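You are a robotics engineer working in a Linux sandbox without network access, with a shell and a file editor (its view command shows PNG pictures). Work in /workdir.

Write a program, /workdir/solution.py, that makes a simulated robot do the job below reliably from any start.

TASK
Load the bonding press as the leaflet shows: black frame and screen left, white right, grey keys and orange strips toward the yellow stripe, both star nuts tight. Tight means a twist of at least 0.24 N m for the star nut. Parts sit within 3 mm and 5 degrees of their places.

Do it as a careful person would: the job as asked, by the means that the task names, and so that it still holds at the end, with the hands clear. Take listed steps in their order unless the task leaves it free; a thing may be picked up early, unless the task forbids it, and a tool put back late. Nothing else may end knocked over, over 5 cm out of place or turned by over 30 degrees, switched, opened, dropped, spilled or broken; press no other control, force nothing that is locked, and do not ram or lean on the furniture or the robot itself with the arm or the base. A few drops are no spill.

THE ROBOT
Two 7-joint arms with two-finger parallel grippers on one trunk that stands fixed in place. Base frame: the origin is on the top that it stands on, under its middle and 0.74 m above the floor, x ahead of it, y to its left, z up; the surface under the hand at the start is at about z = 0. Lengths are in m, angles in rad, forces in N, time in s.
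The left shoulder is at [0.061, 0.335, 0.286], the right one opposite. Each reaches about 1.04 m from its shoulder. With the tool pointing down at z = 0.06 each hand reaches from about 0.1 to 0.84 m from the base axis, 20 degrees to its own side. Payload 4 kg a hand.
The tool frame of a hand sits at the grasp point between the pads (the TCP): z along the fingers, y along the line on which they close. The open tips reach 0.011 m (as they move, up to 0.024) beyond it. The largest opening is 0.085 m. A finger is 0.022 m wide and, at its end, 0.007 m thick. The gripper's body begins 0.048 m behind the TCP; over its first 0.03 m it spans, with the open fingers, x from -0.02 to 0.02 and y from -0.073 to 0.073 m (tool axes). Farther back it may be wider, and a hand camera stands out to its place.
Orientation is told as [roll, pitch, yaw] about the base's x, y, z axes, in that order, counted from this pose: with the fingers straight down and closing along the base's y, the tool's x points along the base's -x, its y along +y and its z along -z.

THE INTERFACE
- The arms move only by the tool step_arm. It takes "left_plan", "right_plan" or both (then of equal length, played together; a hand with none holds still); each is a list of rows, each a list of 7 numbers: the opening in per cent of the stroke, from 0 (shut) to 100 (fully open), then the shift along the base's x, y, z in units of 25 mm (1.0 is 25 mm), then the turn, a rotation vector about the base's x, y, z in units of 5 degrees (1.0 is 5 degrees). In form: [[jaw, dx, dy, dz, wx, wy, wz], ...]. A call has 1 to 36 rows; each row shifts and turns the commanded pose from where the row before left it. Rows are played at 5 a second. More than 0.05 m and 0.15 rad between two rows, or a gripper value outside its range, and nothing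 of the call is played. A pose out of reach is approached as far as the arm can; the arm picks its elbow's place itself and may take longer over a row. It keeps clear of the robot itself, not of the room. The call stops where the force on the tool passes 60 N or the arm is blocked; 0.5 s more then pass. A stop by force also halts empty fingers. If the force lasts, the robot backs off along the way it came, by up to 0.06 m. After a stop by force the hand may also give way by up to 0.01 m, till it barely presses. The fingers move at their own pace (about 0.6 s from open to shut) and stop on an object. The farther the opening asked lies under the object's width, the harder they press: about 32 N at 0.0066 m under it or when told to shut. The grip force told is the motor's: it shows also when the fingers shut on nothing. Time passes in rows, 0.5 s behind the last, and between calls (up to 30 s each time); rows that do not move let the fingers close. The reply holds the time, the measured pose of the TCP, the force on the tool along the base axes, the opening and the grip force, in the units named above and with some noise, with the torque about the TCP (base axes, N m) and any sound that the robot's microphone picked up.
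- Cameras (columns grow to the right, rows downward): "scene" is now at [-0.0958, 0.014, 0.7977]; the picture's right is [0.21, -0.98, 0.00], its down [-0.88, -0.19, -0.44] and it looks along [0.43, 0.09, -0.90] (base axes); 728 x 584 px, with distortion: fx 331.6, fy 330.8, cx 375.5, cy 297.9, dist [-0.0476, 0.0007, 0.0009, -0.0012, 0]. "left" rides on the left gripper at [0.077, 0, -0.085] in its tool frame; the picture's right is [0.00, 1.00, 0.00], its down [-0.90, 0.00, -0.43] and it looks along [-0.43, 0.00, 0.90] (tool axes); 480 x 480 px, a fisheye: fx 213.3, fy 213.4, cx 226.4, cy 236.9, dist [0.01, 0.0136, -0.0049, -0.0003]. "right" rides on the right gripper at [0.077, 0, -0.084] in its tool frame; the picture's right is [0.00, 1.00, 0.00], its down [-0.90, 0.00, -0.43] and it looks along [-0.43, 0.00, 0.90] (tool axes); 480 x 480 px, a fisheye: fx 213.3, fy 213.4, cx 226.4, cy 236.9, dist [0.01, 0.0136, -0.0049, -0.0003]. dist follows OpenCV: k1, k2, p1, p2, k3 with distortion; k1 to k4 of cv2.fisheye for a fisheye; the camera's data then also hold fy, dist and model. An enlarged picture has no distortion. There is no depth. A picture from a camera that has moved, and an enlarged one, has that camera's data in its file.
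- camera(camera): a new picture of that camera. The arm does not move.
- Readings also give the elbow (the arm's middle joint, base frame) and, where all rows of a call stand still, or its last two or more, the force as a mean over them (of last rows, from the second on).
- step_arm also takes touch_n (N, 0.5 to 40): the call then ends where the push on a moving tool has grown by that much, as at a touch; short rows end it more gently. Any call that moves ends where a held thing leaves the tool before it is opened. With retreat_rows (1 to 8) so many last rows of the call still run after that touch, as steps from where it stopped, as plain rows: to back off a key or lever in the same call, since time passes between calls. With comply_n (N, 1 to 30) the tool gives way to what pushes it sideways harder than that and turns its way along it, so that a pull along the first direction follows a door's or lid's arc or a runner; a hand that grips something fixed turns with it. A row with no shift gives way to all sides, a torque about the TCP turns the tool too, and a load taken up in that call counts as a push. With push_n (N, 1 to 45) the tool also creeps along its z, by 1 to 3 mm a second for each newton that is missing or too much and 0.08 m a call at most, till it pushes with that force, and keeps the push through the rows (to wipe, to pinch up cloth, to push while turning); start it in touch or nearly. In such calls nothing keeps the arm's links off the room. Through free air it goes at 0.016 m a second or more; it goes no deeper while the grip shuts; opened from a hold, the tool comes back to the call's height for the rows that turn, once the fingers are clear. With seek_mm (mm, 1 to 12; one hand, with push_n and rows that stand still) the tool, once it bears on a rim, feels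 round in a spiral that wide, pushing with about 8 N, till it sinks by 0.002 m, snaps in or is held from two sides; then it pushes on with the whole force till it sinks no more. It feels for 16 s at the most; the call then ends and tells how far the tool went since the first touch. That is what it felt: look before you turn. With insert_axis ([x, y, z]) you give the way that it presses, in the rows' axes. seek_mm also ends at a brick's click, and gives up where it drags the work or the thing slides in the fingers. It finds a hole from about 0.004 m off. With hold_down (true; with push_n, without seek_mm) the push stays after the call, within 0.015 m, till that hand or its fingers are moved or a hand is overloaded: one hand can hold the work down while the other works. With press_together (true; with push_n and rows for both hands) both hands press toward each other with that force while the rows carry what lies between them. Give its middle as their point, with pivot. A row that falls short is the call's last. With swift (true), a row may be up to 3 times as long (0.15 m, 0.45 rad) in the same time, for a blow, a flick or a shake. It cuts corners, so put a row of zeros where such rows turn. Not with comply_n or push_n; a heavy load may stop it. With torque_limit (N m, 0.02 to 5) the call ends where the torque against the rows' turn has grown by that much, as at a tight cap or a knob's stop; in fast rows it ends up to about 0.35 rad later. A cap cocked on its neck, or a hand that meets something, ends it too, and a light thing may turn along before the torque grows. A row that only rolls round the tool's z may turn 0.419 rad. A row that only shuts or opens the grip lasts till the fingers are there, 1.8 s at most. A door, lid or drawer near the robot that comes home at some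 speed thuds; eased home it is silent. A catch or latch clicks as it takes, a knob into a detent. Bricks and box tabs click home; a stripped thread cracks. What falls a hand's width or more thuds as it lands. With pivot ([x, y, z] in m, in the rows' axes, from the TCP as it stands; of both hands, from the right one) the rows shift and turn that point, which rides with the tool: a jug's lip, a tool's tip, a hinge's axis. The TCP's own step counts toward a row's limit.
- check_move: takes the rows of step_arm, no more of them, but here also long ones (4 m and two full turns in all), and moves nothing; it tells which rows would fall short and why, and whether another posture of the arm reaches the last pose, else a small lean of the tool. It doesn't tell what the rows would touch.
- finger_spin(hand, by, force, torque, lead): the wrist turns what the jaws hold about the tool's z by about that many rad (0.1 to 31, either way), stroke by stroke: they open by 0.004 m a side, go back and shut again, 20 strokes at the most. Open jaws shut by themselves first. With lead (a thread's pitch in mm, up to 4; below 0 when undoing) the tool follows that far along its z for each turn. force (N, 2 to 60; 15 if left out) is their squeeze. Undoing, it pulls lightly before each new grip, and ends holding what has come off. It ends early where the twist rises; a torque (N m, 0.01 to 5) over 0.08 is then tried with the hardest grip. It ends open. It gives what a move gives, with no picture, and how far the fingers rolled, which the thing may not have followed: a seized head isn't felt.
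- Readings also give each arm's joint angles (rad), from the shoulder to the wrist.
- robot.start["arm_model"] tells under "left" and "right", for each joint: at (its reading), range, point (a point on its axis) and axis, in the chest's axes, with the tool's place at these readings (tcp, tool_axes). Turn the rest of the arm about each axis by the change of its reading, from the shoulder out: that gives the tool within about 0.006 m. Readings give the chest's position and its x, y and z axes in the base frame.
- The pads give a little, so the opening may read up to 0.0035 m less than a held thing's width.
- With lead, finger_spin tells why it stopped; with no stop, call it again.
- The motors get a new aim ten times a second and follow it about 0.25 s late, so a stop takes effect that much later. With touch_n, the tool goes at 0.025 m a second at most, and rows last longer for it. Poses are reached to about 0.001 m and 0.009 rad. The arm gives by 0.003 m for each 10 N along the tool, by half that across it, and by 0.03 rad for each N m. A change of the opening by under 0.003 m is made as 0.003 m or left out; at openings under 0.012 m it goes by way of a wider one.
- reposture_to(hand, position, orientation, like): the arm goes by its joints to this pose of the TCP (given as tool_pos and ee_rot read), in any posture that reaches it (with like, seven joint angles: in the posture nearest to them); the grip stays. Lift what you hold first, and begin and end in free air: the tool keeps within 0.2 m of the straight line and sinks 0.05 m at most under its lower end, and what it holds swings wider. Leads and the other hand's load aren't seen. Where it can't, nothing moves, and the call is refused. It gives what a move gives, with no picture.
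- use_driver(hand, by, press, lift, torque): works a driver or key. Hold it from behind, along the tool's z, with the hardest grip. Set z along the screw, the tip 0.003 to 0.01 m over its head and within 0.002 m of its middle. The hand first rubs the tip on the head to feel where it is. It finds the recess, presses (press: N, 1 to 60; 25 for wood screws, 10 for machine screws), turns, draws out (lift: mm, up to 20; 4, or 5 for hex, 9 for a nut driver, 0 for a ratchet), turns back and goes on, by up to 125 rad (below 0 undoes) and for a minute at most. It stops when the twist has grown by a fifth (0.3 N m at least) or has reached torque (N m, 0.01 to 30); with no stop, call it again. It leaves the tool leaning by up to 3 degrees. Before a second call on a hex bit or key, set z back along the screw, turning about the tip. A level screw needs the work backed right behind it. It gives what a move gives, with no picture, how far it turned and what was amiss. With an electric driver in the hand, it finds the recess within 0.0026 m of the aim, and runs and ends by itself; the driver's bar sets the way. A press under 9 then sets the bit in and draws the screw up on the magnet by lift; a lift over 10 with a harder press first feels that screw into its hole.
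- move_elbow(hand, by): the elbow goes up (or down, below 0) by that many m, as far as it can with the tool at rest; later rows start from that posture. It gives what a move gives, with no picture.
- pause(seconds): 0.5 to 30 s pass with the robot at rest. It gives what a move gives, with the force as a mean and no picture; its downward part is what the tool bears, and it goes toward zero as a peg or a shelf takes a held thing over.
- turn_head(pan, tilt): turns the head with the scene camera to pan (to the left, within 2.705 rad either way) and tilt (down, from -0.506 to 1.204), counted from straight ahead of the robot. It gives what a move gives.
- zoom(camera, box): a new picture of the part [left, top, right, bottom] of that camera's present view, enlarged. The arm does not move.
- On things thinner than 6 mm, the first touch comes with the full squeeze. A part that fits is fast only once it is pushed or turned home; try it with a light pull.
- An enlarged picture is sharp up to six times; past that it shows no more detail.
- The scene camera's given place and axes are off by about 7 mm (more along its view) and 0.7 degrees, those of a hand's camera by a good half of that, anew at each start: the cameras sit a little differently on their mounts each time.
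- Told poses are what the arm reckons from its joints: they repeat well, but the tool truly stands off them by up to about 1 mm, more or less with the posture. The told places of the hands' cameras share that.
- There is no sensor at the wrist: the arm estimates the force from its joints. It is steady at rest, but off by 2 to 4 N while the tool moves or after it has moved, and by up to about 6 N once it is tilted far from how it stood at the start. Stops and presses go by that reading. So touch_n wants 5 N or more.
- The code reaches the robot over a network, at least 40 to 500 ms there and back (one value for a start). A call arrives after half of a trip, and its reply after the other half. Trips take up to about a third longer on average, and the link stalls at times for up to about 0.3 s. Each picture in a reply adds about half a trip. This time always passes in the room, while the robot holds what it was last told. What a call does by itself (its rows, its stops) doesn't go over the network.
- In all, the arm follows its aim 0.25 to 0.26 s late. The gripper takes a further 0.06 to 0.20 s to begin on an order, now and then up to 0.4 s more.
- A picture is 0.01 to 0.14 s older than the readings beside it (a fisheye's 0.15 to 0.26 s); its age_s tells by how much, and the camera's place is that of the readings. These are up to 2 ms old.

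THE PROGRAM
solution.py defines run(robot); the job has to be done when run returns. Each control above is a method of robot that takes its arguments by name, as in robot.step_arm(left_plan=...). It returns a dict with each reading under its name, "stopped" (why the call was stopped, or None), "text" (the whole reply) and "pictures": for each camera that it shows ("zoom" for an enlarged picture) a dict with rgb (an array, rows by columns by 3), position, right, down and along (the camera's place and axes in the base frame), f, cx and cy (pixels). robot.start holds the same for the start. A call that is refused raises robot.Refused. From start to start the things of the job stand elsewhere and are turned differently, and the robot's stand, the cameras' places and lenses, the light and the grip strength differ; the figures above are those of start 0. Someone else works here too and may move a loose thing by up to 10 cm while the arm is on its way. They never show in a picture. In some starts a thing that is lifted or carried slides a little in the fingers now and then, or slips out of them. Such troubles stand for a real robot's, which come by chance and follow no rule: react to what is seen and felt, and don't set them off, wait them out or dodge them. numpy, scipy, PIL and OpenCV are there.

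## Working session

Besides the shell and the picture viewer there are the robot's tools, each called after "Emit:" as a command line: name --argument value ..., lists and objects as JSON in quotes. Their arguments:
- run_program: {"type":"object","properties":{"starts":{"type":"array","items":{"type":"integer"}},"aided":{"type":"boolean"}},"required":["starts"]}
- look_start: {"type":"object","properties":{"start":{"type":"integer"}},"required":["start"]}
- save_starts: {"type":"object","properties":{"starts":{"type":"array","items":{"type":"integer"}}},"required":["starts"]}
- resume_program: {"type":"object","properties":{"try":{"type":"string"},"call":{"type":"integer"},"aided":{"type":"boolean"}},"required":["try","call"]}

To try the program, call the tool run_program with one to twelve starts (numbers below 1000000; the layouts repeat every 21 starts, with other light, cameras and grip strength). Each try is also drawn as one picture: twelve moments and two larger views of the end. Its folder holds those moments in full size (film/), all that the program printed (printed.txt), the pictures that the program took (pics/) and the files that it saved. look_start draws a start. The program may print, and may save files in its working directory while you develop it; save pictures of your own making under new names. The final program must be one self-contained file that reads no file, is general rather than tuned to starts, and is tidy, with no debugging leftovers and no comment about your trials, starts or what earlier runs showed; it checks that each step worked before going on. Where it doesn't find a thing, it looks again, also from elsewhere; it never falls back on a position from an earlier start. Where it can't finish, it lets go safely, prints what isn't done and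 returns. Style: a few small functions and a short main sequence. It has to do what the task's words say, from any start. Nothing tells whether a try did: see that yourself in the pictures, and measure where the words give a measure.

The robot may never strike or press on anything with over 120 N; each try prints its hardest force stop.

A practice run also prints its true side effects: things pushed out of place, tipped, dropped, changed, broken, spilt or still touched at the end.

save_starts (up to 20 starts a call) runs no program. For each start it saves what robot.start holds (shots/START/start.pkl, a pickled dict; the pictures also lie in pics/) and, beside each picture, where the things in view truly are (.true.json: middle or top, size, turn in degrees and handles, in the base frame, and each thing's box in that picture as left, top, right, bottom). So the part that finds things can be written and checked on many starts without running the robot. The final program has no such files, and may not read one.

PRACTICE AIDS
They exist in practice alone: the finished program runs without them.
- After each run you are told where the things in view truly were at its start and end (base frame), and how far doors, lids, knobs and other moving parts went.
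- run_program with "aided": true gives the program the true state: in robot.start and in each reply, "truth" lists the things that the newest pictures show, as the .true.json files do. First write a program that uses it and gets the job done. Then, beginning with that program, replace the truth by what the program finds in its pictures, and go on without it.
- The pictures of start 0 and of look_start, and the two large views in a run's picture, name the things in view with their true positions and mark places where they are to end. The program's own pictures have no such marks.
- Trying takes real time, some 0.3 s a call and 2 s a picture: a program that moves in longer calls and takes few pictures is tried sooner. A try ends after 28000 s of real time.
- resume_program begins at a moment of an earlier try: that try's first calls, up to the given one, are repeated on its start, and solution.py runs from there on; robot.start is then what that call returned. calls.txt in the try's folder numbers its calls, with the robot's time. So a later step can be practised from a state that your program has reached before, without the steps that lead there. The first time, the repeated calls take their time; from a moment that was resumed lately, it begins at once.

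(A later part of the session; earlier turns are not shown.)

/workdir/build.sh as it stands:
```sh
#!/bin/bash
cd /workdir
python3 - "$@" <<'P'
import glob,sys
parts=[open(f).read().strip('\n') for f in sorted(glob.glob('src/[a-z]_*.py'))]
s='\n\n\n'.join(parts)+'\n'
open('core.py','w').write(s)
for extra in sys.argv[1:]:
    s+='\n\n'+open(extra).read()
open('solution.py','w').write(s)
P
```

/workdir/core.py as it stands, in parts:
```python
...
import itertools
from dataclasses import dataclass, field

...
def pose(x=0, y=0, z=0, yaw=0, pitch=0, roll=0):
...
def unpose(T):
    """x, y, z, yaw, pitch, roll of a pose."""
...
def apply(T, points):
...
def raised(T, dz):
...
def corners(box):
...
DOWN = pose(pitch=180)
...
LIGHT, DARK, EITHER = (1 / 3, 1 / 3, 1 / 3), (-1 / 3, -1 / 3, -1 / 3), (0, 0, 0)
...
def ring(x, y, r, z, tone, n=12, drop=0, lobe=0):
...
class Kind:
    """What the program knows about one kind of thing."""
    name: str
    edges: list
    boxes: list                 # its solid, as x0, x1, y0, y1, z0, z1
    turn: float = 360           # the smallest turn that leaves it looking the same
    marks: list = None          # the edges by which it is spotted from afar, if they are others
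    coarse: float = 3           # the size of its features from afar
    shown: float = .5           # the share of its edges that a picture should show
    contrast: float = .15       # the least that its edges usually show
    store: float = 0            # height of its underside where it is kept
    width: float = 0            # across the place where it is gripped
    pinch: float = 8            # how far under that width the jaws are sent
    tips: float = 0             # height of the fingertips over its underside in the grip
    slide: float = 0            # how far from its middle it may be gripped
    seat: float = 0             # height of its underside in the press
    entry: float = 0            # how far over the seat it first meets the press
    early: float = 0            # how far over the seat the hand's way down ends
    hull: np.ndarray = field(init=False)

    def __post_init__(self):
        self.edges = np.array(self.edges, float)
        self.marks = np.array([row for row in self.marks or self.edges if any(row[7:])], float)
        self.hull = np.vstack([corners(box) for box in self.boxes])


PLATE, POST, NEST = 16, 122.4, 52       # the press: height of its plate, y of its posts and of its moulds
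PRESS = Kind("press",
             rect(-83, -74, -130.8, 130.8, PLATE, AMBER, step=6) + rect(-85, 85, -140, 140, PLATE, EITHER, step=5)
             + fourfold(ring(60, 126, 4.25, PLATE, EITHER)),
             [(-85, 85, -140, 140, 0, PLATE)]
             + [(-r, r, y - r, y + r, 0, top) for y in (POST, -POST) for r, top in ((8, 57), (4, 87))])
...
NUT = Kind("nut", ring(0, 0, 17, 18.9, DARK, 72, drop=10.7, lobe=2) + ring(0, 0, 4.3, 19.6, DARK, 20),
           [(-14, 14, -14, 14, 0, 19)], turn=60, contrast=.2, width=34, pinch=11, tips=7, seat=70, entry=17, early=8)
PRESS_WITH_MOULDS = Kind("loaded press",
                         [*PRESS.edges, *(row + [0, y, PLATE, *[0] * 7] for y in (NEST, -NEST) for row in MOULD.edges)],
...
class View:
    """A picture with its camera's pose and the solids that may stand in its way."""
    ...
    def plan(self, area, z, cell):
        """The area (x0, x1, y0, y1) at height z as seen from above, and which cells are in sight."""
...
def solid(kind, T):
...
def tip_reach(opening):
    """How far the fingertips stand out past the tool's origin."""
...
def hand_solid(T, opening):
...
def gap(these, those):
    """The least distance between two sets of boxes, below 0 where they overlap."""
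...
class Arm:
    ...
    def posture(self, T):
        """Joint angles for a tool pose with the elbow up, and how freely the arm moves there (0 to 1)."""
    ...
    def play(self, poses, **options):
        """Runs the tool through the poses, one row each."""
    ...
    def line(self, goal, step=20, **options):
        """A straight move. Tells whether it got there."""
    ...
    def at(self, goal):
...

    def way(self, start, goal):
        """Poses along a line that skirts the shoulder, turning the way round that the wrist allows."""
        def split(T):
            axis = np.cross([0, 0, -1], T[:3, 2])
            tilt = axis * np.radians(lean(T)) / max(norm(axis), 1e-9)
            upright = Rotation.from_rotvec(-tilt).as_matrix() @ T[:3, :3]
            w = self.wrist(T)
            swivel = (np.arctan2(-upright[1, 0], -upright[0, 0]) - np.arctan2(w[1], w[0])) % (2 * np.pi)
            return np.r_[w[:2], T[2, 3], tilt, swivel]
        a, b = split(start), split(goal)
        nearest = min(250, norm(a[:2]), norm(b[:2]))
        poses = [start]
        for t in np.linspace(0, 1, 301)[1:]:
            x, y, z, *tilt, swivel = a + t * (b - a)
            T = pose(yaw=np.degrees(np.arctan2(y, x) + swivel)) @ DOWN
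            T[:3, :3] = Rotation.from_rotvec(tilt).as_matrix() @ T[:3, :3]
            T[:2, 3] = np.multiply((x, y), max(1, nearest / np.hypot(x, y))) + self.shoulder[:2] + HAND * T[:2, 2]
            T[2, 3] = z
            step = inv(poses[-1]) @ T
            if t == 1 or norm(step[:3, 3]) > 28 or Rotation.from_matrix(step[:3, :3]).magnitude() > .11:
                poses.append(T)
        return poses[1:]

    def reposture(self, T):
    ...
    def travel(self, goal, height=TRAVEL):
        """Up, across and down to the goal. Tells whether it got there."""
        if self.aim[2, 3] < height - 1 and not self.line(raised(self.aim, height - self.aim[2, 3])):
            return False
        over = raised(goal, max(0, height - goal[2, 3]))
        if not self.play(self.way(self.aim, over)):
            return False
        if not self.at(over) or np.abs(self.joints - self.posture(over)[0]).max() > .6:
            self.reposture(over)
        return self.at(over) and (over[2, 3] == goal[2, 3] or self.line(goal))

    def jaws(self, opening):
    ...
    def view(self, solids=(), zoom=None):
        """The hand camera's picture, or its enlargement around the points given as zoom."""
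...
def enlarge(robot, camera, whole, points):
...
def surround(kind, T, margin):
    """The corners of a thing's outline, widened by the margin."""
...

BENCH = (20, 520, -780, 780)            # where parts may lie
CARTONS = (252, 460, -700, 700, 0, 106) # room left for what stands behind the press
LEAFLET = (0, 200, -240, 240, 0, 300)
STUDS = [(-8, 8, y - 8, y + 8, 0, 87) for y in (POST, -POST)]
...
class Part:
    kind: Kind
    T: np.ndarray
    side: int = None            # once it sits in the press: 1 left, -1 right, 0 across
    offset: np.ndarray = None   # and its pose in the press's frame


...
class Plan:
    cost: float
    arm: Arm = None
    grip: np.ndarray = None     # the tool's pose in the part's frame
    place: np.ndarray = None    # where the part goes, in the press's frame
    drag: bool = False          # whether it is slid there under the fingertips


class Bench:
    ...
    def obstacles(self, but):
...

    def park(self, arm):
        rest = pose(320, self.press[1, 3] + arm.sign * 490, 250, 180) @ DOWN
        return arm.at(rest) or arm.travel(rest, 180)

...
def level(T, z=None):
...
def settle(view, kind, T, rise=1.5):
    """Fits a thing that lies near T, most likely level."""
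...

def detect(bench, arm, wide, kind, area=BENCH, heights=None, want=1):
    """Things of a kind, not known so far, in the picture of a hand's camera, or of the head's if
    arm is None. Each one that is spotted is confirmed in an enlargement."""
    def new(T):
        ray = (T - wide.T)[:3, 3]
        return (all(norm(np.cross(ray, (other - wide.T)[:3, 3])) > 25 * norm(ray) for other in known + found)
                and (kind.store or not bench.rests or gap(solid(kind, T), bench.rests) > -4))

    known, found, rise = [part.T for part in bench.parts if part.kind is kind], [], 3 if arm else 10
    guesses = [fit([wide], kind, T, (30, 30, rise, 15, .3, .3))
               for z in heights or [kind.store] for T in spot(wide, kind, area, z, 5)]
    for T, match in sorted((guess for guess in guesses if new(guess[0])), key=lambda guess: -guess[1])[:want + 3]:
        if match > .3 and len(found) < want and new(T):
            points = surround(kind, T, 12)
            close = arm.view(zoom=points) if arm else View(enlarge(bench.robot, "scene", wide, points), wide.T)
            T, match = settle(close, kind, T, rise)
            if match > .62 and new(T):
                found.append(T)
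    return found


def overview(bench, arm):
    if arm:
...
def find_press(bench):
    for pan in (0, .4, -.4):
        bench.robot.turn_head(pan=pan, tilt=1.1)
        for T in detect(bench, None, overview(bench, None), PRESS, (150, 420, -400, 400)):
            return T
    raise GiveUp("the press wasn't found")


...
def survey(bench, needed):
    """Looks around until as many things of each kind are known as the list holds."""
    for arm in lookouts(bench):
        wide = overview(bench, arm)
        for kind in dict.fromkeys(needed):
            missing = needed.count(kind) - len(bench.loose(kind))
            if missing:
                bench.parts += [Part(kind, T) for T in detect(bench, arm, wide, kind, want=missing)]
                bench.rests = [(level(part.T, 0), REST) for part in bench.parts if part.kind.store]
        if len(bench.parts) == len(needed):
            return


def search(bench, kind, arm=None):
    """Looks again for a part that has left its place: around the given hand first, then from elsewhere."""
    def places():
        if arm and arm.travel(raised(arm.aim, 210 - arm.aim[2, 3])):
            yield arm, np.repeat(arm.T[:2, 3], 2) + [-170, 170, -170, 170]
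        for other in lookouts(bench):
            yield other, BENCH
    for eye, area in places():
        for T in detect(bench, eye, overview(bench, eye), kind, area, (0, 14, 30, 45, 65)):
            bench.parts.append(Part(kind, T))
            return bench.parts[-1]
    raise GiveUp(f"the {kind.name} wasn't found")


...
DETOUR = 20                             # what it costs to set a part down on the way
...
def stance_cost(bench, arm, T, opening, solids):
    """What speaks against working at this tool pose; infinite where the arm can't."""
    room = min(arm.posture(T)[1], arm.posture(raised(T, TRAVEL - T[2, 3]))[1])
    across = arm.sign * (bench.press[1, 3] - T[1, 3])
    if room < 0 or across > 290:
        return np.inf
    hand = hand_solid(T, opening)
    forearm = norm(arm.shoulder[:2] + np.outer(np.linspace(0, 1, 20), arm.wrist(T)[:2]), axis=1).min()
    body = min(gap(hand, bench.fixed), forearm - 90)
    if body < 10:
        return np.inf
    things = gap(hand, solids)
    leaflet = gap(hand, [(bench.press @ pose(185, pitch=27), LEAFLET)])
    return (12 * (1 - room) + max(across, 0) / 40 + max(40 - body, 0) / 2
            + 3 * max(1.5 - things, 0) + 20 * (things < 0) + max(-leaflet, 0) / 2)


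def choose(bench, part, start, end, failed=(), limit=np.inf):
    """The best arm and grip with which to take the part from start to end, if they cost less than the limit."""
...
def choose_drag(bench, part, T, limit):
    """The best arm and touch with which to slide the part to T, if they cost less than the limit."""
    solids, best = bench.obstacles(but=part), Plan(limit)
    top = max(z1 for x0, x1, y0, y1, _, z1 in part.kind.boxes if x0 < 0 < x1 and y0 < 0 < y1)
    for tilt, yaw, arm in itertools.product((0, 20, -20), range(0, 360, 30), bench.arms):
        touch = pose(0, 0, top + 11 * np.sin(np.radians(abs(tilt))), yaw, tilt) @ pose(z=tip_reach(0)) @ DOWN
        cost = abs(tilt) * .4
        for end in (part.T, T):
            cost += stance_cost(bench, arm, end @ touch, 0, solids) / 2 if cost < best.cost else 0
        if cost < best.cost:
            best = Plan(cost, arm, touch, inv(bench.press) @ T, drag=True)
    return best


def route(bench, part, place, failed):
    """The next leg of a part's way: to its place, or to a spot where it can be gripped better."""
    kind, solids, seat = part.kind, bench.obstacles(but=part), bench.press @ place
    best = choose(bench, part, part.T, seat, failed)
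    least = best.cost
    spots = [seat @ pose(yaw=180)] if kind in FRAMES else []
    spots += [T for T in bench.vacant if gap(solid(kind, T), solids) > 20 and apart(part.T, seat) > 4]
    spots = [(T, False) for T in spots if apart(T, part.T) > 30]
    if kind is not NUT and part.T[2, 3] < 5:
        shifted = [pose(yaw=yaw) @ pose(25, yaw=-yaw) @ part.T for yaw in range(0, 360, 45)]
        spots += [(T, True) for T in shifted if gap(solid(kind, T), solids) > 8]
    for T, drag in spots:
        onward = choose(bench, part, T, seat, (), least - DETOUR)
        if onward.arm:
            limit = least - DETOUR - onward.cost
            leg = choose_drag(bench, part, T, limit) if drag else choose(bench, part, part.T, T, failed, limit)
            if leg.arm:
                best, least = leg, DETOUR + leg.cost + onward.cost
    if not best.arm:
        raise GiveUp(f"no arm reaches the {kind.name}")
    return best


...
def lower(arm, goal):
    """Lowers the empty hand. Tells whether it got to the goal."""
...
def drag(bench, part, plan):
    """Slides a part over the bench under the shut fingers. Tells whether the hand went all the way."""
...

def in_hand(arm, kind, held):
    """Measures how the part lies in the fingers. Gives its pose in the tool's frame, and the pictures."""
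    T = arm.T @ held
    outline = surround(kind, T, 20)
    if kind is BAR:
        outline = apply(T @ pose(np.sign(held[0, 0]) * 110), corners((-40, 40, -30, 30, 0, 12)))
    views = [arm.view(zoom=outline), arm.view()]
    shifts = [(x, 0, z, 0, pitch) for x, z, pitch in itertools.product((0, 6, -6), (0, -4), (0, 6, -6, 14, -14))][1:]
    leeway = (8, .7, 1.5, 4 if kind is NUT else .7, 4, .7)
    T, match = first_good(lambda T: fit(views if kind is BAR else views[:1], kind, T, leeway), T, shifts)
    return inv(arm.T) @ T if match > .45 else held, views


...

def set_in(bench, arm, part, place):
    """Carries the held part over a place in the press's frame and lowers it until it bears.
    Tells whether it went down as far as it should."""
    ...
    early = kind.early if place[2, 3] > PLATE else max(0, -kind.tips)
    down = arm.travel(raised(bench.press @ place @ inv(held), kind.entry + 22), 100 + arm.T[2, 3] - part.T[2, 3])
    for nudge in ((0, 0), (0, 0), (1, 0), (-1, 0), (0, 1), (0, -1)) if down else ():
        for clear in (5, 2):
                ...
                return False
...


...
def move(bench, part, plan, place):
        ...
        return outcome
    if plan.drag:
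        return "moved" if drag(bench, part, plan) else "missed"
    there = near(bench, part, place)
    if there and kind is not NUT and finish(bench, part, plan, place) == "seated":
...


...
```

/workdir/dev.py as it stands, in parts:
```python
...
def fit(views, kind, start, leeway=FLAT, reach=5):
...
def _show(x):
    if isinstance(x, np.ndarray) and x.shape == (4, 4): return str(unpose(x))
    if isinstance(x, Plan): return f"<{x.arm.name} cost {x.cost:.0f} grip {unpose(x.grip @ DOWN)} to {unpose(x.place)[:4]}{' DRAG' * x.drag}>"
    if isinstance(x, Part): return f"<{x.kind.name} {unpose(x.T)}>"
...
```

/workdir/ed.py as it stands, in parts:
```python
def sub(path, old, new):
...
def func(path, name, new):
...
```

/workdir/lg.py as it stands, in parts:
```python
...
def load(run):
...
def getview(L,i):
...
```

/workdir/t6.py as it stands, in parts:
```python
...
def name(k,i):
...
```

View /workdir/view/a.png

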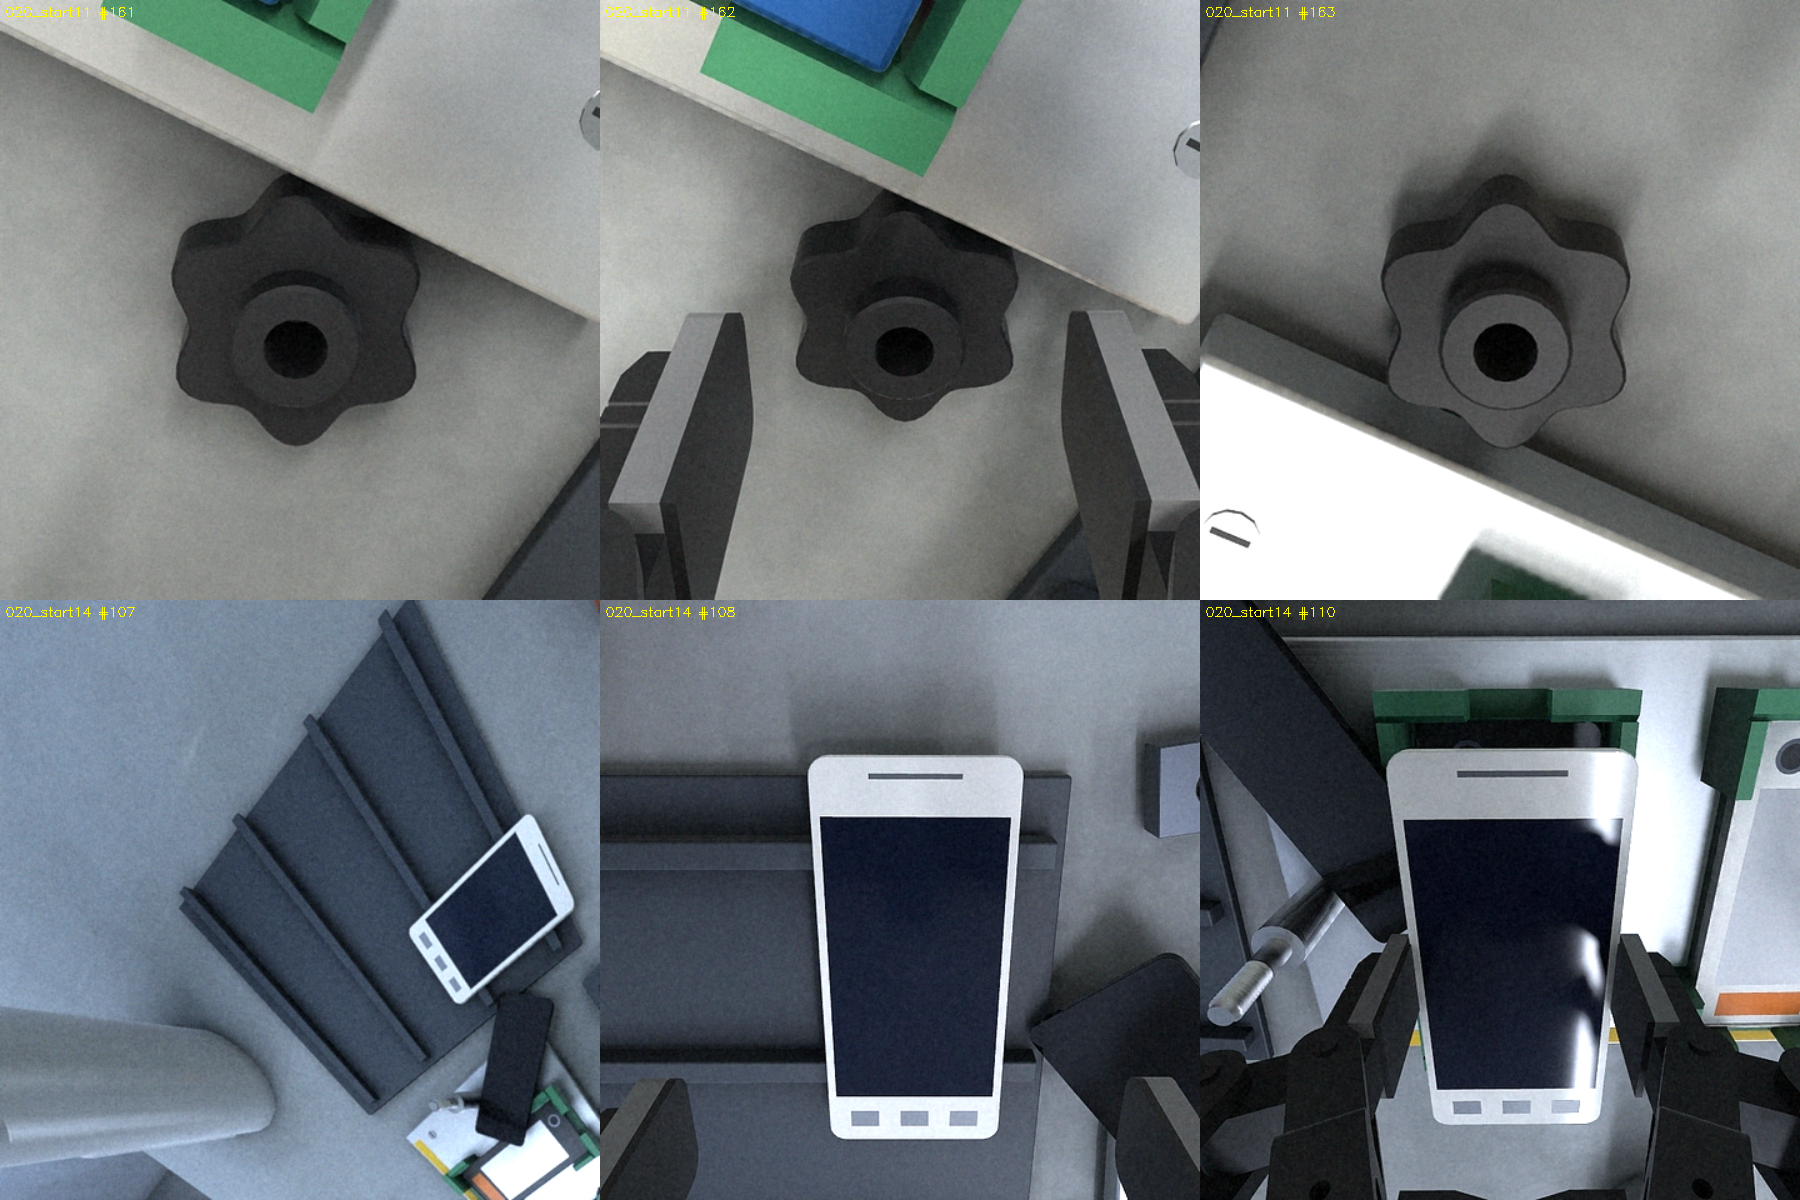

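```bash
cd /workdir && cp -r src src_020 && cat > e1.py <<'E'
from ed import *
# ---- parts
sub(B,'''        self.hull = np.vstack([corners(box) for box in self.boxes])
''','''        self.hull = np.vstack([corners(box) for box in self.boxes])
        self.noun = self.name.split()[-1]
''')
sub(B,'''    hull: np.ndarray = field(init=False)
''','')
sub(A,'from dataclasses import dataclass, field','from dataclasses import dataclass')
sub(B,'''PRESS_WITH_MOULDS =''','''UPTURNED_NUT = Kind("upturned nut", ring(0, 0, 17, 11.4, DARK, 72, drop=10.7, lobe=2)
                    + ring(0, 0, 9, 19.6, EITHER, 36) + ring(0, 0, 4.3, 19.6, DARK, 20),
                    [(-14, 14, -14, 14, 0, 11), (-6, 6, -6, 6, 11, 19)],
                    turn=60, contrast=.12, width=18, tips=12.5, entry=4)
PRESS_WITH_MOULDS =''')
E
python3 e1.py && ./build.sh dev.py && python3 - <<'E'
from lg import *
L=load('020_start11')
import dataclasses
for r in (8.5,8.8,9,9.3):
  for zs in (10.7,11.4,12):
    K=Kind("upturned nut", ring(0, 0, 17, zs, DARK, 72, drop=10.7, lobe=2)+ ring(0, 0, r, 19.6, EITHER, 36) + ring(0, 0, 4.3, 19.6, DARK, 20),[(-14, 14, -14, 14, 0, 11), (-6, 6, -6, 6, 11, 19)],turn=60, contrast=.12)
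    print(r,zs,*['%.2f %s'%(q,unpose(T)[:3].round(1)) for i in (160,161,162,163) for T,q in [settle(getview(L,i),K,pose(363,53,0,27))]])
print('upright seen as upturned',*['%.2f/%.2f %s'%(settle(getview(L,i),NUT,pose(191,352,0,-15))[1],q,unpose(T)[:3].round(1)) for i in (127,128) for z in (0,8) for T,q in [settle(getview(L,i),UPTURNED_NUT,pose(191,352,z,-15))]])
E
```

```text
8.5 10.7 0.57 [362.  55.  -0.] 0.77 [362.7  53.6   1.7] 0.64 [362.8  53.6   2.3] 0.78 [362.   53.3   0.9]
8.5 11.4 0.72 [362.   55.   -0.6] 0.79 [362.8  53.7   0.9] 0.76 [363.3  53.8   1.1] 0.86 [362.   53.4   1. ]
8.5 12 0.71 [362.   54.8  -0.8] 0.78 [362.9  53.7   0.2] 0.74 [363.5  53.9   0.4] 0.87 [361.9  53.3   0.3]
8.8 10.7 0.75 [362.   55.7  -0.8] 0.83 [362.9  53.8   1.7] 0.72 [363.5  54.    1.6] 0.65 [362.   53.3   1.4]
8.8 11.4 0.65 [362.   54.9  -0.5] 0.71 [362.8  53.7   1. ] 0.68 [363.1  53.7   1.3] 0.72 [362.1  53.4   0.9]
8.8 12 0.66 [362.   54.8  -0.8] 0.71 [362.8  53.7   0.3] 0.69 [363.3  53.8   0.5] 0.74 [362.1  53.4   0.6]
9 10.7 0.76 [362.   55.7  -0.9] 0.68 [362.5  53.5   2.1] 0.71 [363.7  54.1   1.3] 0.73 [361.9  53.3   1.8]
9 11.4 0.66 [362.   54.9  -0.5] 0.75 [362.7  53.6   1.1] 0.67 [362.9  53.6   1.5] 0.69 [362.   53.4   0.8]
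9 12 0.77 [362.   54.7  -0.7] 0.79 [362.8  53.7   0.4] 0.79 [363.3  53.8   0.6] 0.80 [362.1  53.4   0.5]
9.3 10.7 0.73 [362.   55.7  -0.9] 0.74 [362.6  53.6   2. ] 0.59 [362.2  53.3   3.1] 0.65 [362.1  53.4   1.5]
9.3 11.4 0.74 [362.   54.9  -0.5] 0.73 [362.8  53.7   0.9] 0.67 [363.1  53.7   1.3] 0.66 [362.1  53.4   1. ]
9.3 12 0.73 [362.   54.8  -0.8] 0.73 [363.   53.7   0.1] 0.68 [363.4  53.9   0.4] 0.68 [362.1  53.4   0.6]
upright seen as upturned 0.95/0.55 [189.9 351.5   8.2] 0.95/0.54 [190.1 351.7   8.6] 0.77/0.26 [179.2 342.6  -0.5] 0.77/0.26 [186.1 348.1   5.2]
```

```bash
cd /workdir && cat > e1.py <<'E'
from ed import *
sub(B,'ring(0, 0, 17, 11.4, DARK, 72, drop=10.7, lobe=2)\n                    + ring(0, 0, 9, 19.6, EITHER, 36)','ring(0, 0, 17, 11.6, DARK, 72, drop=10.7, lobe=2)\n                    + ring(0, 0, 8.5, 19.6, EITHER, 36)')
sub(B,'contrast=.12, width=18, tips=12.5, entry=4','contrast=.12, width=17.5, tips=12.5, entry=4')
# ---- arm
sub(D,'''        if not self.at(over) or np.abs(self.joints - self.posture(over)[0]).max() > .6:
            self.reposture(over)
''','''        if not self.poised(over):
            self.reposture(over)
''')
sub(D,'''    def way(self, start, goal):''','''    def poised(self, goal):
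        """Whether the tool is at the goal with the arm in the expected posture."""
        return self.at(goal) and np.abs(self.joints - self.posture(goal)[0]).max() < .6

    def way(self, start, goal):''')
sub(D,'nearest = min(250,','nearest = min(260,')
# ---- bench
sub(E,'''    T: np.ndarray
    side: int''','''    T: np.ndarray
    match: float = 1            # how well it matched when it was found
    side: int''')
sub(E,'''    drag: bool = False          # whether it is slid there under the fingertips
''','''    manner: str = "carry"       # or "drag" under the fingertips, or "right" where it lies
''')
sub(E,'''BENCH = (20, 520, -780, 780)            # where parts may lie
''','''BENCH = (20, 520, -780, 780)            # where parts may lie
TOP = (pose(), (-200, 900, -900, 900, -50, -3))
''')
sub(E,'''    def park(self, arm):''','''    def leaflet(self):
        return [(self.press @ pose(185, pitch=27), LEAFLET)]

    def park(self, arm):''')
func(E,'detect','''
def detect(bench, arm, wide, kind, area=BENCH, heights=None, want=1):
    """Things of a kind, not known so far, in the picture of a hand's camera, or of the head's if
    arm is None. Each one that is spotted is confirmed in an enlargement."""
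    def new(T):
        ray = (T - wide.T)[:3, 3]
        alike = [part.T for part in bench.parts + found if part.kind.noun == kind.noun and part not in beneath]
        return (all(norm(np.cross(ray, (other - wide.T)[:3, 3])) > 25 * norm(ray) for other in alike)
                and (kind.store or not bench.rests or gap(solid(kind, T), bench.rests) > -4))

    found, rise = [], 3 if arm else 10
    guesses = [fit([wide], kind, T, (30, 30, rise, 15, .3, .3))
               for z in heights or [kind.store] for T in spot(wide, kind, area, z, 5)]
    for T, match in sorted((guess for guess in guesses if new(guess[0])), key=lambda guess: -guess[1])[:want + 3]:
        if match > .3 and len(found) < want and new(T):
            points = surround(kind, T, 12)
            close = arm.view(zoom=points) if arm else View(enlarge(bench.robot, "scene", wide, points), wide.T)
            T, match = settle(close, kind, T, rise)
            if match > .62 and new(T):
                found.append(Part(kind, T, match))
    return found
'''.replace(' and part not in beneath',''))
sub(E,'''        for T in detect(bench, None, overview(bench, None), PRESS, (150, 420, -400, 400)):
            return T''','''        for press in detect(bench, None, overview(bench, None), PRESS, (150, 420, -400, 400)):
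            return press.T''')
sub(E,'''[Part(kind, T) for T in detect(bench, arm, wide, kind, want=missing)]''','''detect(bench, arm, wide, kind, want=missing)''')
sub(E,'''        for T in detect(bench, eye, overview(bench, eye), kind, area, (0, 14, 30, 45, 65)):
            bench.parts.append(Part(kind, T))
            return bench.parts[-1]
''','''        wide = overview(bench, eye)
        found = [part for form in ([NUT, UPTURNED_NUT] if kind is NUT else [kind])
                 for part in detect(bench, eye, wide, form, area, (0, 14, 30, 45, 65))]
        if found:
            bench.parts.append(max(found, key=lambda part: part.match))
            return bench.parts[-1]
''')
# ---- grips
func(E,'grips','''
def leaning(kind, tilt, height):
    """The tool's pose in a part's frame with the fingertips' lower corner at that height."""
    corner = 11 * np.sin(np.radians(tilt))
    return pose(-corner, 0, height + abs(corner), 0, tilt) @ pose(z=tip_reach(kind.width)) @ DOWN


def grips(kind, T, upright):
    """The tool's poses in the frame of a part that lies at T, with their costs, the plainest first."""
    height, found = max(kind.tips, -.3 - T[2, 3]), []
    for yaw, tilt, shift in itertools.product(range(0, 360, min(kind.turn, 180)), range(-55, 56, 5), (0, -1, 1)):
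        if not (upright and tilt or shift and not kind.slide):
            found.append((abs(tilt) * (.8 if kind.store else .4) + 6 * abs(shift),
                          pose(yaw=yaw) @ pose(shift * kind.slide) @ leaning(kind, tilt, height)))
    return sorted(found, key=lambda grip: grip[0])
''')
sub(E,'''    things = gap(hand, solids)
    leaflet = gap(hand, [(bench.press @ pose(185, pitch=27), LEAFLET)])
''','''    things, leaflet = gap(hand, [*solids, TOP]), gap(hand, bench.leaflet())
''')
sub(E,'''inv(bench.press) @ T, drag=True)
    return best
''','''inv(bench.press) @ T, "drag")
    return best


def quarter_turns(T):
    """The two strokes that right a nut lying on its head at T, by way of its rim. Gives for each
    the width that is gripped, first the hub's and then the star's, and the tool's poses before and after."""
    star = [T @ pose(z=z, pitch=pitch) for z, pitch in ((6.1, 180), (17, 90), (13.5, 0))]
    for width, tips, before, after in zip((17.5, 38), ((-8, 0, 20.2), (-4.2, 0, 12.8)), star, star[1:]):
        take = T @ pose(*tips, 0, 45) @ pose(z=tip_reach(width)) @ DOWN
        yield width, take, after @ inv(before) @ take


def choose_righting(bench, part, T, limit):
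    """The best arm and direction with which to right an upturned nut at T, if they cost less than the limit."""
    solids, best = bench.obstacles(but=part), Plan(limit)
    for yaw, arm in itertools.product(range(30, 360, 60), bench.arms if T[2, 3] < 5 else ()):
        spot = level(T, 0) @ pose(yaw=yaw)
        (_, take, _), (_, _, give) = quarter_turns(spot)
        stances = [take, spot @ pose(z=35) @ DOWN, give]
        cost = sum(stance_cost(bench, arm, stance, 48, solids) for stance in stances) / 2
        if cost < best.cost and np.ptp([arm.posture(stance)[0][6] for stance in stances]) < 2.5:
            best = Plan(cost, arm, inv(level(T, 0)) @ take, inv(bench.press) @ spot, "right")
    return best
''')
sub(E,'''    kind, solids, seat = part.kind, bench.obstacles(but=part), bench.press @ place
    best = choose(bench, part, part.T, seat, failed)
''','''    def last_leg(T, failed=(), limit=np.inf):
        if kind is UPTURNED_NUT:
            return choose_righting(bench, part, T, limit)
        return choose(bench, part, T, seat, failed, limit)

    kind, solids, seat = part.kind, bench.obstacles(but=part), bench.press @ place
    best = last_leg(part.T, failed)
''')
sub(E,'''    if kind is not NUT and part.T[2, 3] < 5:''','''    if kind.noun != "nut" and part.T[2, 3] < 5:''')
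sub(E,'''choose(bench, part, T, seat, (), least - DETOUR)''','''last_leg(T, limit=least - DETOUR)''')
sub(E,'''4 if kind is NUT else .7''','''4 if kind.noun == "nut" else .7''')
sub(E,'''def in_hand(arm''','''def right(part, plan):
    """Turns an upturned nut over where it lies. Tells whether both strokes were made."""
    arm, spot = plan.arm, level(part.T, 0) @ pose(yaw=unpose(plan.grip @ DOWN)[3])
    for width, take, give in quarter_turns(spot):
        arm.line(raised(take, 25))
        lower(arm, take)
        arm.jaws(width - 8)
        held = arm.squeeze > 4 and abs(arm.width - width) < 6
        held = held and arm.line(raised(take, 20), 5) and arm.line(raised(give, 20))
        if held:
            arm.line(raised(give, -1), 1, touch_n=9)
        arm.jaws(48)
        arm.line(raised(arm.aim, 25), 5)
        if not held:
            return False
    part.kind, part.T = NUT, spot @ pose(yaw=30)
    return True


def in_hand(arm''')
sub(E,'''def set_in(bench''','''def ferry(bench, arm, part, goal):
    """Carries the held part to the goal no higher than it takes to clear things, and round
    a post if that keeps it lower. Tells whether it got there."""
    def clear(T):
        load = solid(part.kind, T @ held) + hand_solid(T, arm.width)
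        return gap(load, solids) > 12 and stance_cost(bench, arm, T, arm.width, solids) < np.inf

    def course(vias):
        stops = [raised(arm.aim, goal[2, 3] - arm.aim[2, 3]), *vias, goal]
        poses = stops[:1] + [T for a, b in zip(stops, stops[1:]) for T in arm.way(a, b)]
        needs = np.array([next((dz for dz in lifts if clear(raised(T, dz))), lifts[-1]) for T in poses])
        rows = np.arange(len(poses))
        ramp = (needs - 22 * np.maximum(abs(rows - rows[:, None]) - 1, 0)).max(axis=1)
        return max(*needs, 0) + len(poses) / 10, [raised(T, dz) for T, dz in zip(poses, ramp)]

    held, solids = inv(arm.T) @ part.T, bench.obstacles(but=part) + bench.leaflet()
    lifts = np.linspace(40, 100, 11) - (goal @ held)[2, 3]
    start, end = (apply(inv(bench.press), T[:3, 3]) for T in (part.T, goal @ held))
    detours = [[pose(*bench.press[:3, :3] @ [x - end[0], y * np.sign(start[1]) - end[1], 0]) @ goal for y in (175, 70)]
               for x in (95, -95)]
    _, poses = min(map(course, [[], *detours]), key=lambda option: option[0])
    if not (arm.line(poses[0]) and arm.play(poses[1:])):
        return False
    return arm.line(goal) if arm.poised(poses[-1]) else arm.travel(goal, goal[2, 3] + lifts[-1])


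def set_in(bench''')
sub(E,'''    down = arm.travel(raised(bench.press @ place @ inv(held), kind.entry + 22), 100 + arm.T[2, 3] - part.T[2, 3])
''','''    down = ferry(bench, arm, part, raised(bench.press @ place @ inv(held), kind.entry + 22))
''')
sub(E,'''    if plan.drag:
        return "moved" if drag(bench, part, plan) else "missed"
''','''    if plan.manner != "carry":
        done = drag(bench, part, plan) if plan.manner == "drag" else right(part, plan)
        return "moved" if done else "missed"
''')
E
python3 e1.py && sed -i "s/{' DRAG' \* x.drag}/{'' if x.manner == 'carry' else ' ' + x.manner.upper()}/; s/(\"drag\", (), 0), /(\"drag\", (), 0), (\"right\", (), 0), /" dev.py && ./build.sh dev.py && cat tplan.py sum.py
```

```text
import pickle, json, time
from lg import *
from tv import truth
class R:
    def __init__(s,st): s.start=st
    def camera(s,camera): return s.start
for s in map(int,sys.argv[1:]):
    st=pickle.load(open(f'shots/{s}/start.pkl','rb')); b=Bench(R(st))
    v=View(st['pictures']['scene'])
    T,q=max((fit([v],PRESS,T,(30,30,10,15,.3,.3)) for T in spot(v,PRESS,(150,420,-400,400),0,4)),key=lambda f:f[1])
    b.press=pose(208 if s==13 else 258,round(T[1,3]/50)*50); b.parts=[Part(k,T) for k,T in truth(s)]
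    b.rests=[(level(part.T, 0), REST) for part in b.parts if part.kind.store]
    b.vacant = ([level(part.T, 0) for part in b.parts if part.kind in (MOULD, BLOCK)] + [b.press @ pose(135, y, 0, 90) for y in (-90, 0, 90)])
    out=f'{s} press {unpose(b.press)[[0,1,3]].round()} q {q:.2f} n={len(b.parts)}: '; t0=time.time()
    for kind,side in STEPS:
        if not b.loose(kind): out+=f' ?{kind.name}'; 
        place=pose(0, side * (POST if kind is NUT else NEST), kind.seat, 90 * (kind is BAR))
        part=max(b.loose(kind) or [Part(kind,b.press@place)], key=lambda part: side * part.T[1, 3]); origin=part.T
        try:
            for leg in range(3):
                p=route(b,part,place,[]); direct=apart(p.place,place)<1 and abs(wrap(unpose(inv(place)@p.place)[3],kind.turn))<1
                tilt=unpose(p.grip@DOWN)[4]; sh=apply(p.grip,[0,0,tip_reach(kind.width)])[0]
                if p.cost>18 or abs(tilt)>15 or not direct: out+=f' | {kind.name}{side} {p.arm.name[0]} c{p.cost:.0f} t{tilt:.0f} s{sh:.0f}'+('' if direct else ' DRAG' if p.drag else ' RELAY')
                part.T=b.press@p.place
                if direct: break
        except GiveUp as e: out+=f' | !!! {e} {unpose(part.T)[:4]}'
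        part.side=side; part.T=b.press@place
    print(out, '%.0fs'%(time.time()-t0))
import re,sys,glob
for pat in sys.argv[1:]:
  for d in sorted(glob.glob(f'runs/{pat}*')):
    t=[l for l in open(d+'/printed.txt').read().splitlines() if l.strip()]
    print('###',d,[l for l in t if l.startswith(('END','Stopped','The press','CRASH'))])
    cur=None; ev=[]
    def flush():
        if cur: print(f'  {cur:22s}',' '.join(ev))
    for l in t:
        if l.startswith('calibrated'): print('  ',l[:130])
        if l.startswith('== '): flush(); cur=re.sub(r' at call \[\S+ (\d+)\]',r' @\1',l[3:]); ev=[]
        elif not cur: continue
        elif ' route ' in l:
            m=re.search(r'<(\w)\w+ cost (\S+) grip \[(.*?)\]',l); g=m[3].split(); ev.append(f"|{m[1].upper()}{m[2]}/t{float(g[4]):.0f}"+('/drag' if 'DRAG' in l else ''))
        elif 'approach ->' in l and 'there' not in l: ev.append(l.split()[-1].upper())
        elif 'grasp -> False' in l: ev.append('NOGRASP')
        elif 'drag -> False' in l: ev.append('NODRAG')
        elif 'left the tool' in l: ev.append('SLIP@'+re.search(r', (\d+)\]',l)[1])
        elif 'STOP' in l or 'REFUSED' in l: ev.append('<'+l.strip()[:110]+'>')
        elif ' search ' in l: ev.append('found@'+re.search(r'\[(\d+)\]',l)[1])
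        elif 'bear_down ->' in l: ev.append('s'+l.split('short ')[1]+('' if 'True' in l else '!'))
        elif 'in_hand ->' in l or 'look_at' in l and '-> view' in l:
            q=float(re.search(r'q=(\S+?)/',l)[1])
            if q<.62: ev.append(('ih' if 'in_hand' in l else 'la')+f'{q}'+re.search(r'#\d+',l)[0])
        elif 'SPIN' in l: ev.append('spin')
        elif 'resists' in l: ev.append('res'+('+' if '-> True' in l else '-'))
        elif 'inspect ->' in l:
            m=re.search(r'-> (\w+) truth (\[.*?\] \S+ t\S+|\?)(?: lies \[(.*?)\])?',l)
            ev.append(m[1] if m[1]!='seated' else 'OK '+re.sub(r'\s+',' ',m[2])+' ('+' '.join(f'{float(x):.1f}' for x in m[3].split()[:3])+')')
    flush()
```

```bash
cd /workdir && python3 - <<'E'
s=open('tplan.py').read()
s=s.replace("' DRAG' if p.drag else ' RELAY')","' '+p.manner.upper())")
s=s.replace("                part.T=b.press@p.place\n","""                if p.manner=='carry':
                    a=p.arm; a.T=a.aim=part.T@p.grip; a.width=kind.width; rec=[]
                    a.line=lambda *x,**k: True; a.poised=lambda T: True; a.play=lambda ps: rec.extend(ps) or True
                    t1=time.time(); goal=raised(b.press@p.place@p.grip,kind.entry+22); ferry(b,a,part,goal)
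                    zs=[(T@inv(p.grip))[2,3] for T in rec]; n0=len(a.way(raised(a.aim,goal[2,3]-a.aim[2,3]),goal))
                    step=max([norm((B-A)[:3,3]) for A,B in zip(rec,rec[1:])]+[0])
                    F+=f' {kind.name[0]}{kind.noun[0]}:{max(zs):.0f}/{np.mean(zs):.0f}'+('d' if len(rec)!=n0 else '')+(f' STEP{step:.0f}' if step>45 else '')+(f' {time.time()-t1:.0f}s' if time.time()-t1>8 else '')
                part.T=b.press@p.place
""")
s=s.replace("t0=time.time()\n","t0=time.time(); F=''\n",1).replace("print(out, '%.0fs'%(time.time()-t0))","print(out, '%.0fs'%(time.time()-t0)); print('    ',F)")
open('tplan.py','w').write(s)
E
(python3 tplan.py 0 1 2 3 > /tmp/p1 2>&1 &  python3 tplan.py 4 5 6 13 > /tmp/p2 2>&1; wait); cat /tmp/p1 /tmp/p2 | cut -c1-420
```

```text
0 press [258. 150.   0.] q 0.97 n=13:  | mould1 l c8 t-15 s3 | mould-1 r c9 t-20 s-4 | black frame1 l c17 t-20 s-4 | white frame-1 l c20 t-10 s2 | pad-1 r c19 t-20 s-4 | nut1 l c0 t-0 s-0 CARRY 18s
      mm:58/42d mm:58/43d bf:58/51d wf:100/67 bs:58/46d ws:58/55d pp:58/54d pp:64/52d bb:58/55d bb:58/50d bb:100/80 nn:40/40 nn:100/81 nn:100/63
1 press [258. 150.   0.] q 0.97 n=13:  | mould-1 r c11 t-25 s-5 | black frame1 l c24 t-30 s-6 | white frame-1 l c20 t-20 s4 CARRY | bar0 l c0 t-0 s0 DRAG | nut1 l c0 t-0 s-0 CARRY | nut-1 r c11 t15 s1 CARRY 23s
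      mm:58/42d mm:52/46d bf:82/67d wf:40/40 wf:58/48d bs:100/69 ws:58/54d pp:58/56d pp:58/52d bb:58/55d bb:58/50d bb:100/87 nn:58/48d nn:100/83 nn:100/64 nn:100/87
2 press [ 258. -150.    0.] q 0.97 n=13:  | mould1 l c11 t-25 s-5 | white frame-1 l c27 t-15 s3 | pad1 l c22 t-0 s18 | pad-1 r c20 t-25 s-5 | nut-1 r c0 t-0 s-0 CARRY 13s
      mm:52/46d mm:58/42d bf:64/56d wf:58/48d bs:58/44d ws:58/54d pp:100/81 pp:58/52d bb:58/56d bb:58/46d bb:100/82 nn:100/60 nn:52/42 nn:100/83
3 press [258. 150.   0.] q 0.96 n=13:  | mould-1 r c9 t-20 s4 | black frame1 l c17 t-20 s-4 | white frame-1 l c25 t-10 s2 | nut1 l c0 t-0 s-0 CARRY 15s
      mm:58/42d mm:58/42d bf:58/51d wf:100/69 bs:100/70 ws:58/54d pp:58/52d pp:58/48d bb:100/81 bb:58/48d bb:100/89 nn:40/40 nn:100/83 nn:100/78
4 press [258. -50.   0.] q 0.95 n=13:  | white frame-1 l c17 t-15 s3 | pad-1 r c16 t-20 s-4 | nut1 l c4 t-10 s2 CARRY 16s
      mm:100/71 mm:58/43d bf:58/55d wf:58/47d bs:58/46d ws:64/56d pp:58/53d pp:64/57d bb:64/56d bb:58/50d bb:100/82 nn:40/40 nn:100/87 nn:100/58
5 press [258.  50.   0.] q 0.97 n=13:  | mould1 l c8 t-20 s4 | mould-1 r c13 t-30 s-6 | white frame-1 l c43 t-15 s-15 | pad-1 r c24 t-25 s-5 | block1 r c4 t-0 s-0 DRAG | bar0 l c0 t-0 s0 DRAG 17s
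      mm:58/44d mm:64/45d bf:64/55d wf:94/67d bs:58/44d ws:58/55d pp:58/54d pp:64/52d bb:76/58 bb:58/49d bb:100/87 nn:100/58 nn:100/62
6 press [258. 150.   0.] q 0.98 n=13:  | mould-1 r c13 t-30 s-6 | black frame1 l c21 t-25 s-5 | white frame-1 l c24 t-10 s2 | pad-1 r c25 t-30 s-6 | bar0 r c0 t-0 s0 DRAG | nut1 l c0 t-0 s0 CARRY 16s
      mm:58/42d mm:64/45d bf:58/53d wf:100/65 bs:100/71 ws:58/54d pp:58/54d pp:64/52d bb:58/54d bb:58/50d bb:100/87 nn:40/40 nn:100/83 nn:100/61
13 press [208. 100.   0.] q 0.98 n=13:  | mould1 l c6 t-15 s-3 | mould-1 r c7 t-15 s-3 | white frame-1 l c22 t-25 s5 CARRY | black screen1 l c19 t5 s-1 | pad1 r c14 t-15 s-3 | nut1 l c0 t-0 s0 CARRY 18s
      mm:58/42d mm:58/43d bf:64/57d wf:58/54d wf:100/86 bs:100/65 ws:70/59 pp:58/54d pp:58/50d bb:100/64 bb:58/51d bb:100/87 nn:46/41 nn:100/81 nn:100/62
```

```bash
cd /workdir && cp core.py core_bak.py && python3 - <<'E'
s=open('core.py').read()
s=s.replace("        rows = np.arange(len(poses))\n        ramp","""        if part.kind.name in ('black screen','white frame','pad'):
            def why(T):
                load = solid(part.kind, T @ held) + hand_solid(T, arm.width)
                return 'P'*int(gap(load,solid(PRESS,bench.press))<=12)+'L'*int(gap(load,bench.leaflet())<=12)+'C'*int(gap(load,[(bench.press,CARTONS)])<=12)+'R'*int(arm.posture(T)[1]<0)+'S'*int(stance_cost(bench, arm, T, arm.width, solids) == np.inf)
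            print('  ',part.kind.name,len(vias),' '.join('%d%s'%(round(n-lifts[0]+40),why(raised(T,lifts[4]))) for T,n in zip(poses,needs) if n-lifts[0]>26))
        rows = np.arange(len(poses))
        ramp""")
open('core.py','w').write(s)
E
python3 tplan.py 3 2 | cut -c1-200; cp core_bak.py core.py
```

```text
   white frame 0 100P 100P 100P 100P 100P 82P 70 70 70
   white frame 2 94RS 100RS 100RS 100RS 100S
   white frame 2 76RS 88RS 100RS 100RS 100RS 100RS 100RS 100RS 100RS 100RS 100RS 100RS 100RS 100RS 100RS 100RS 100RS 100RS 100RS 100RS 100RS 100RS 100RS 100RS 100RS 100RS 100RS 100RS 100RS 100RS 100RS
   black screen 0 100P 100P 100P 100P 100P 100P 100P 100P 100P 100P 94P
   black screen 2 100RS 100RS 100RS 100RS 100RS
   black screen 2 70RS 88RS 94RS 100RS 100RS 100RS 100RS 100RS 100RS 100RS 100RS 100RS 100RS 100RS 100RS 100RS 100RS 100RS 100RS 100RS 100RS 100RS 100RS 82RS
   pad 0 100P 100P 100P 70P
   pad 2 
   pad 2 
   pad 0 70P 100P 100P 100P
   pad 2 
   pad 2 100S 100S
3 press [258. 150.   0.] q 0.96 n=13:  | mould-1 r c9 t-20 s4 | black frame1 l c17 t-20 s-4 | white frame-1 l c25 t-10 s2 | nut1 l c0 t-0 s-0 CARRY 15s
      mm:58/42d mm:58/42d bf:58/51d wf:100/69 bs:100/70 ws:58/54d pp:58/52d pp:58/48d bb:100/81 bb:58/48d bb:100/89 nn:40/40 nn:100/83 nn:100/78
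   white frame 0 82P 82P 88P 94P 94P 100P 100P 100P 100P 100P 100P 100P 100P 70
   white frame 2 
   white frame 2 100S 100S 100S 100S 100S 100S 100S 100S 100S 100S 100S 100S 100S 100S 100S
   black screen 0 70P 100P 100P 100P 100P 100P 100P 100P 100P 100P 100P 100P 100P 100P
   black screen 2 
   black screen 2 
   pad 0 100P 100P 100P 100P
   pad 2 100S 100S 100RS
   pad 2 100S 100S 100S
   pad 0 70P 100P 100P 100P 94P
   pad 2 
   pad 2 100S 100RS 100RS
2 press [ 258. -150.    0.] q 0.97 n=13:  | mould1 l c11 t-25 s-5 | white frame-1 l c27 t-15 s3 | pad1 l c22 t-0 s18 | pad-1 r c20 t-25 s-5 | nut-1 r c0 t-0 s-0 CARRY 13s
      mm:52/46d mm:58/42d bf:64/56d wf:58/48d bs:58/44d ws:58/54d pp:100/81 pp:58/52d bb:58/56d bb:58/46d bb:100/82 nn:100/60 nn:52/42 nn:100/83
```

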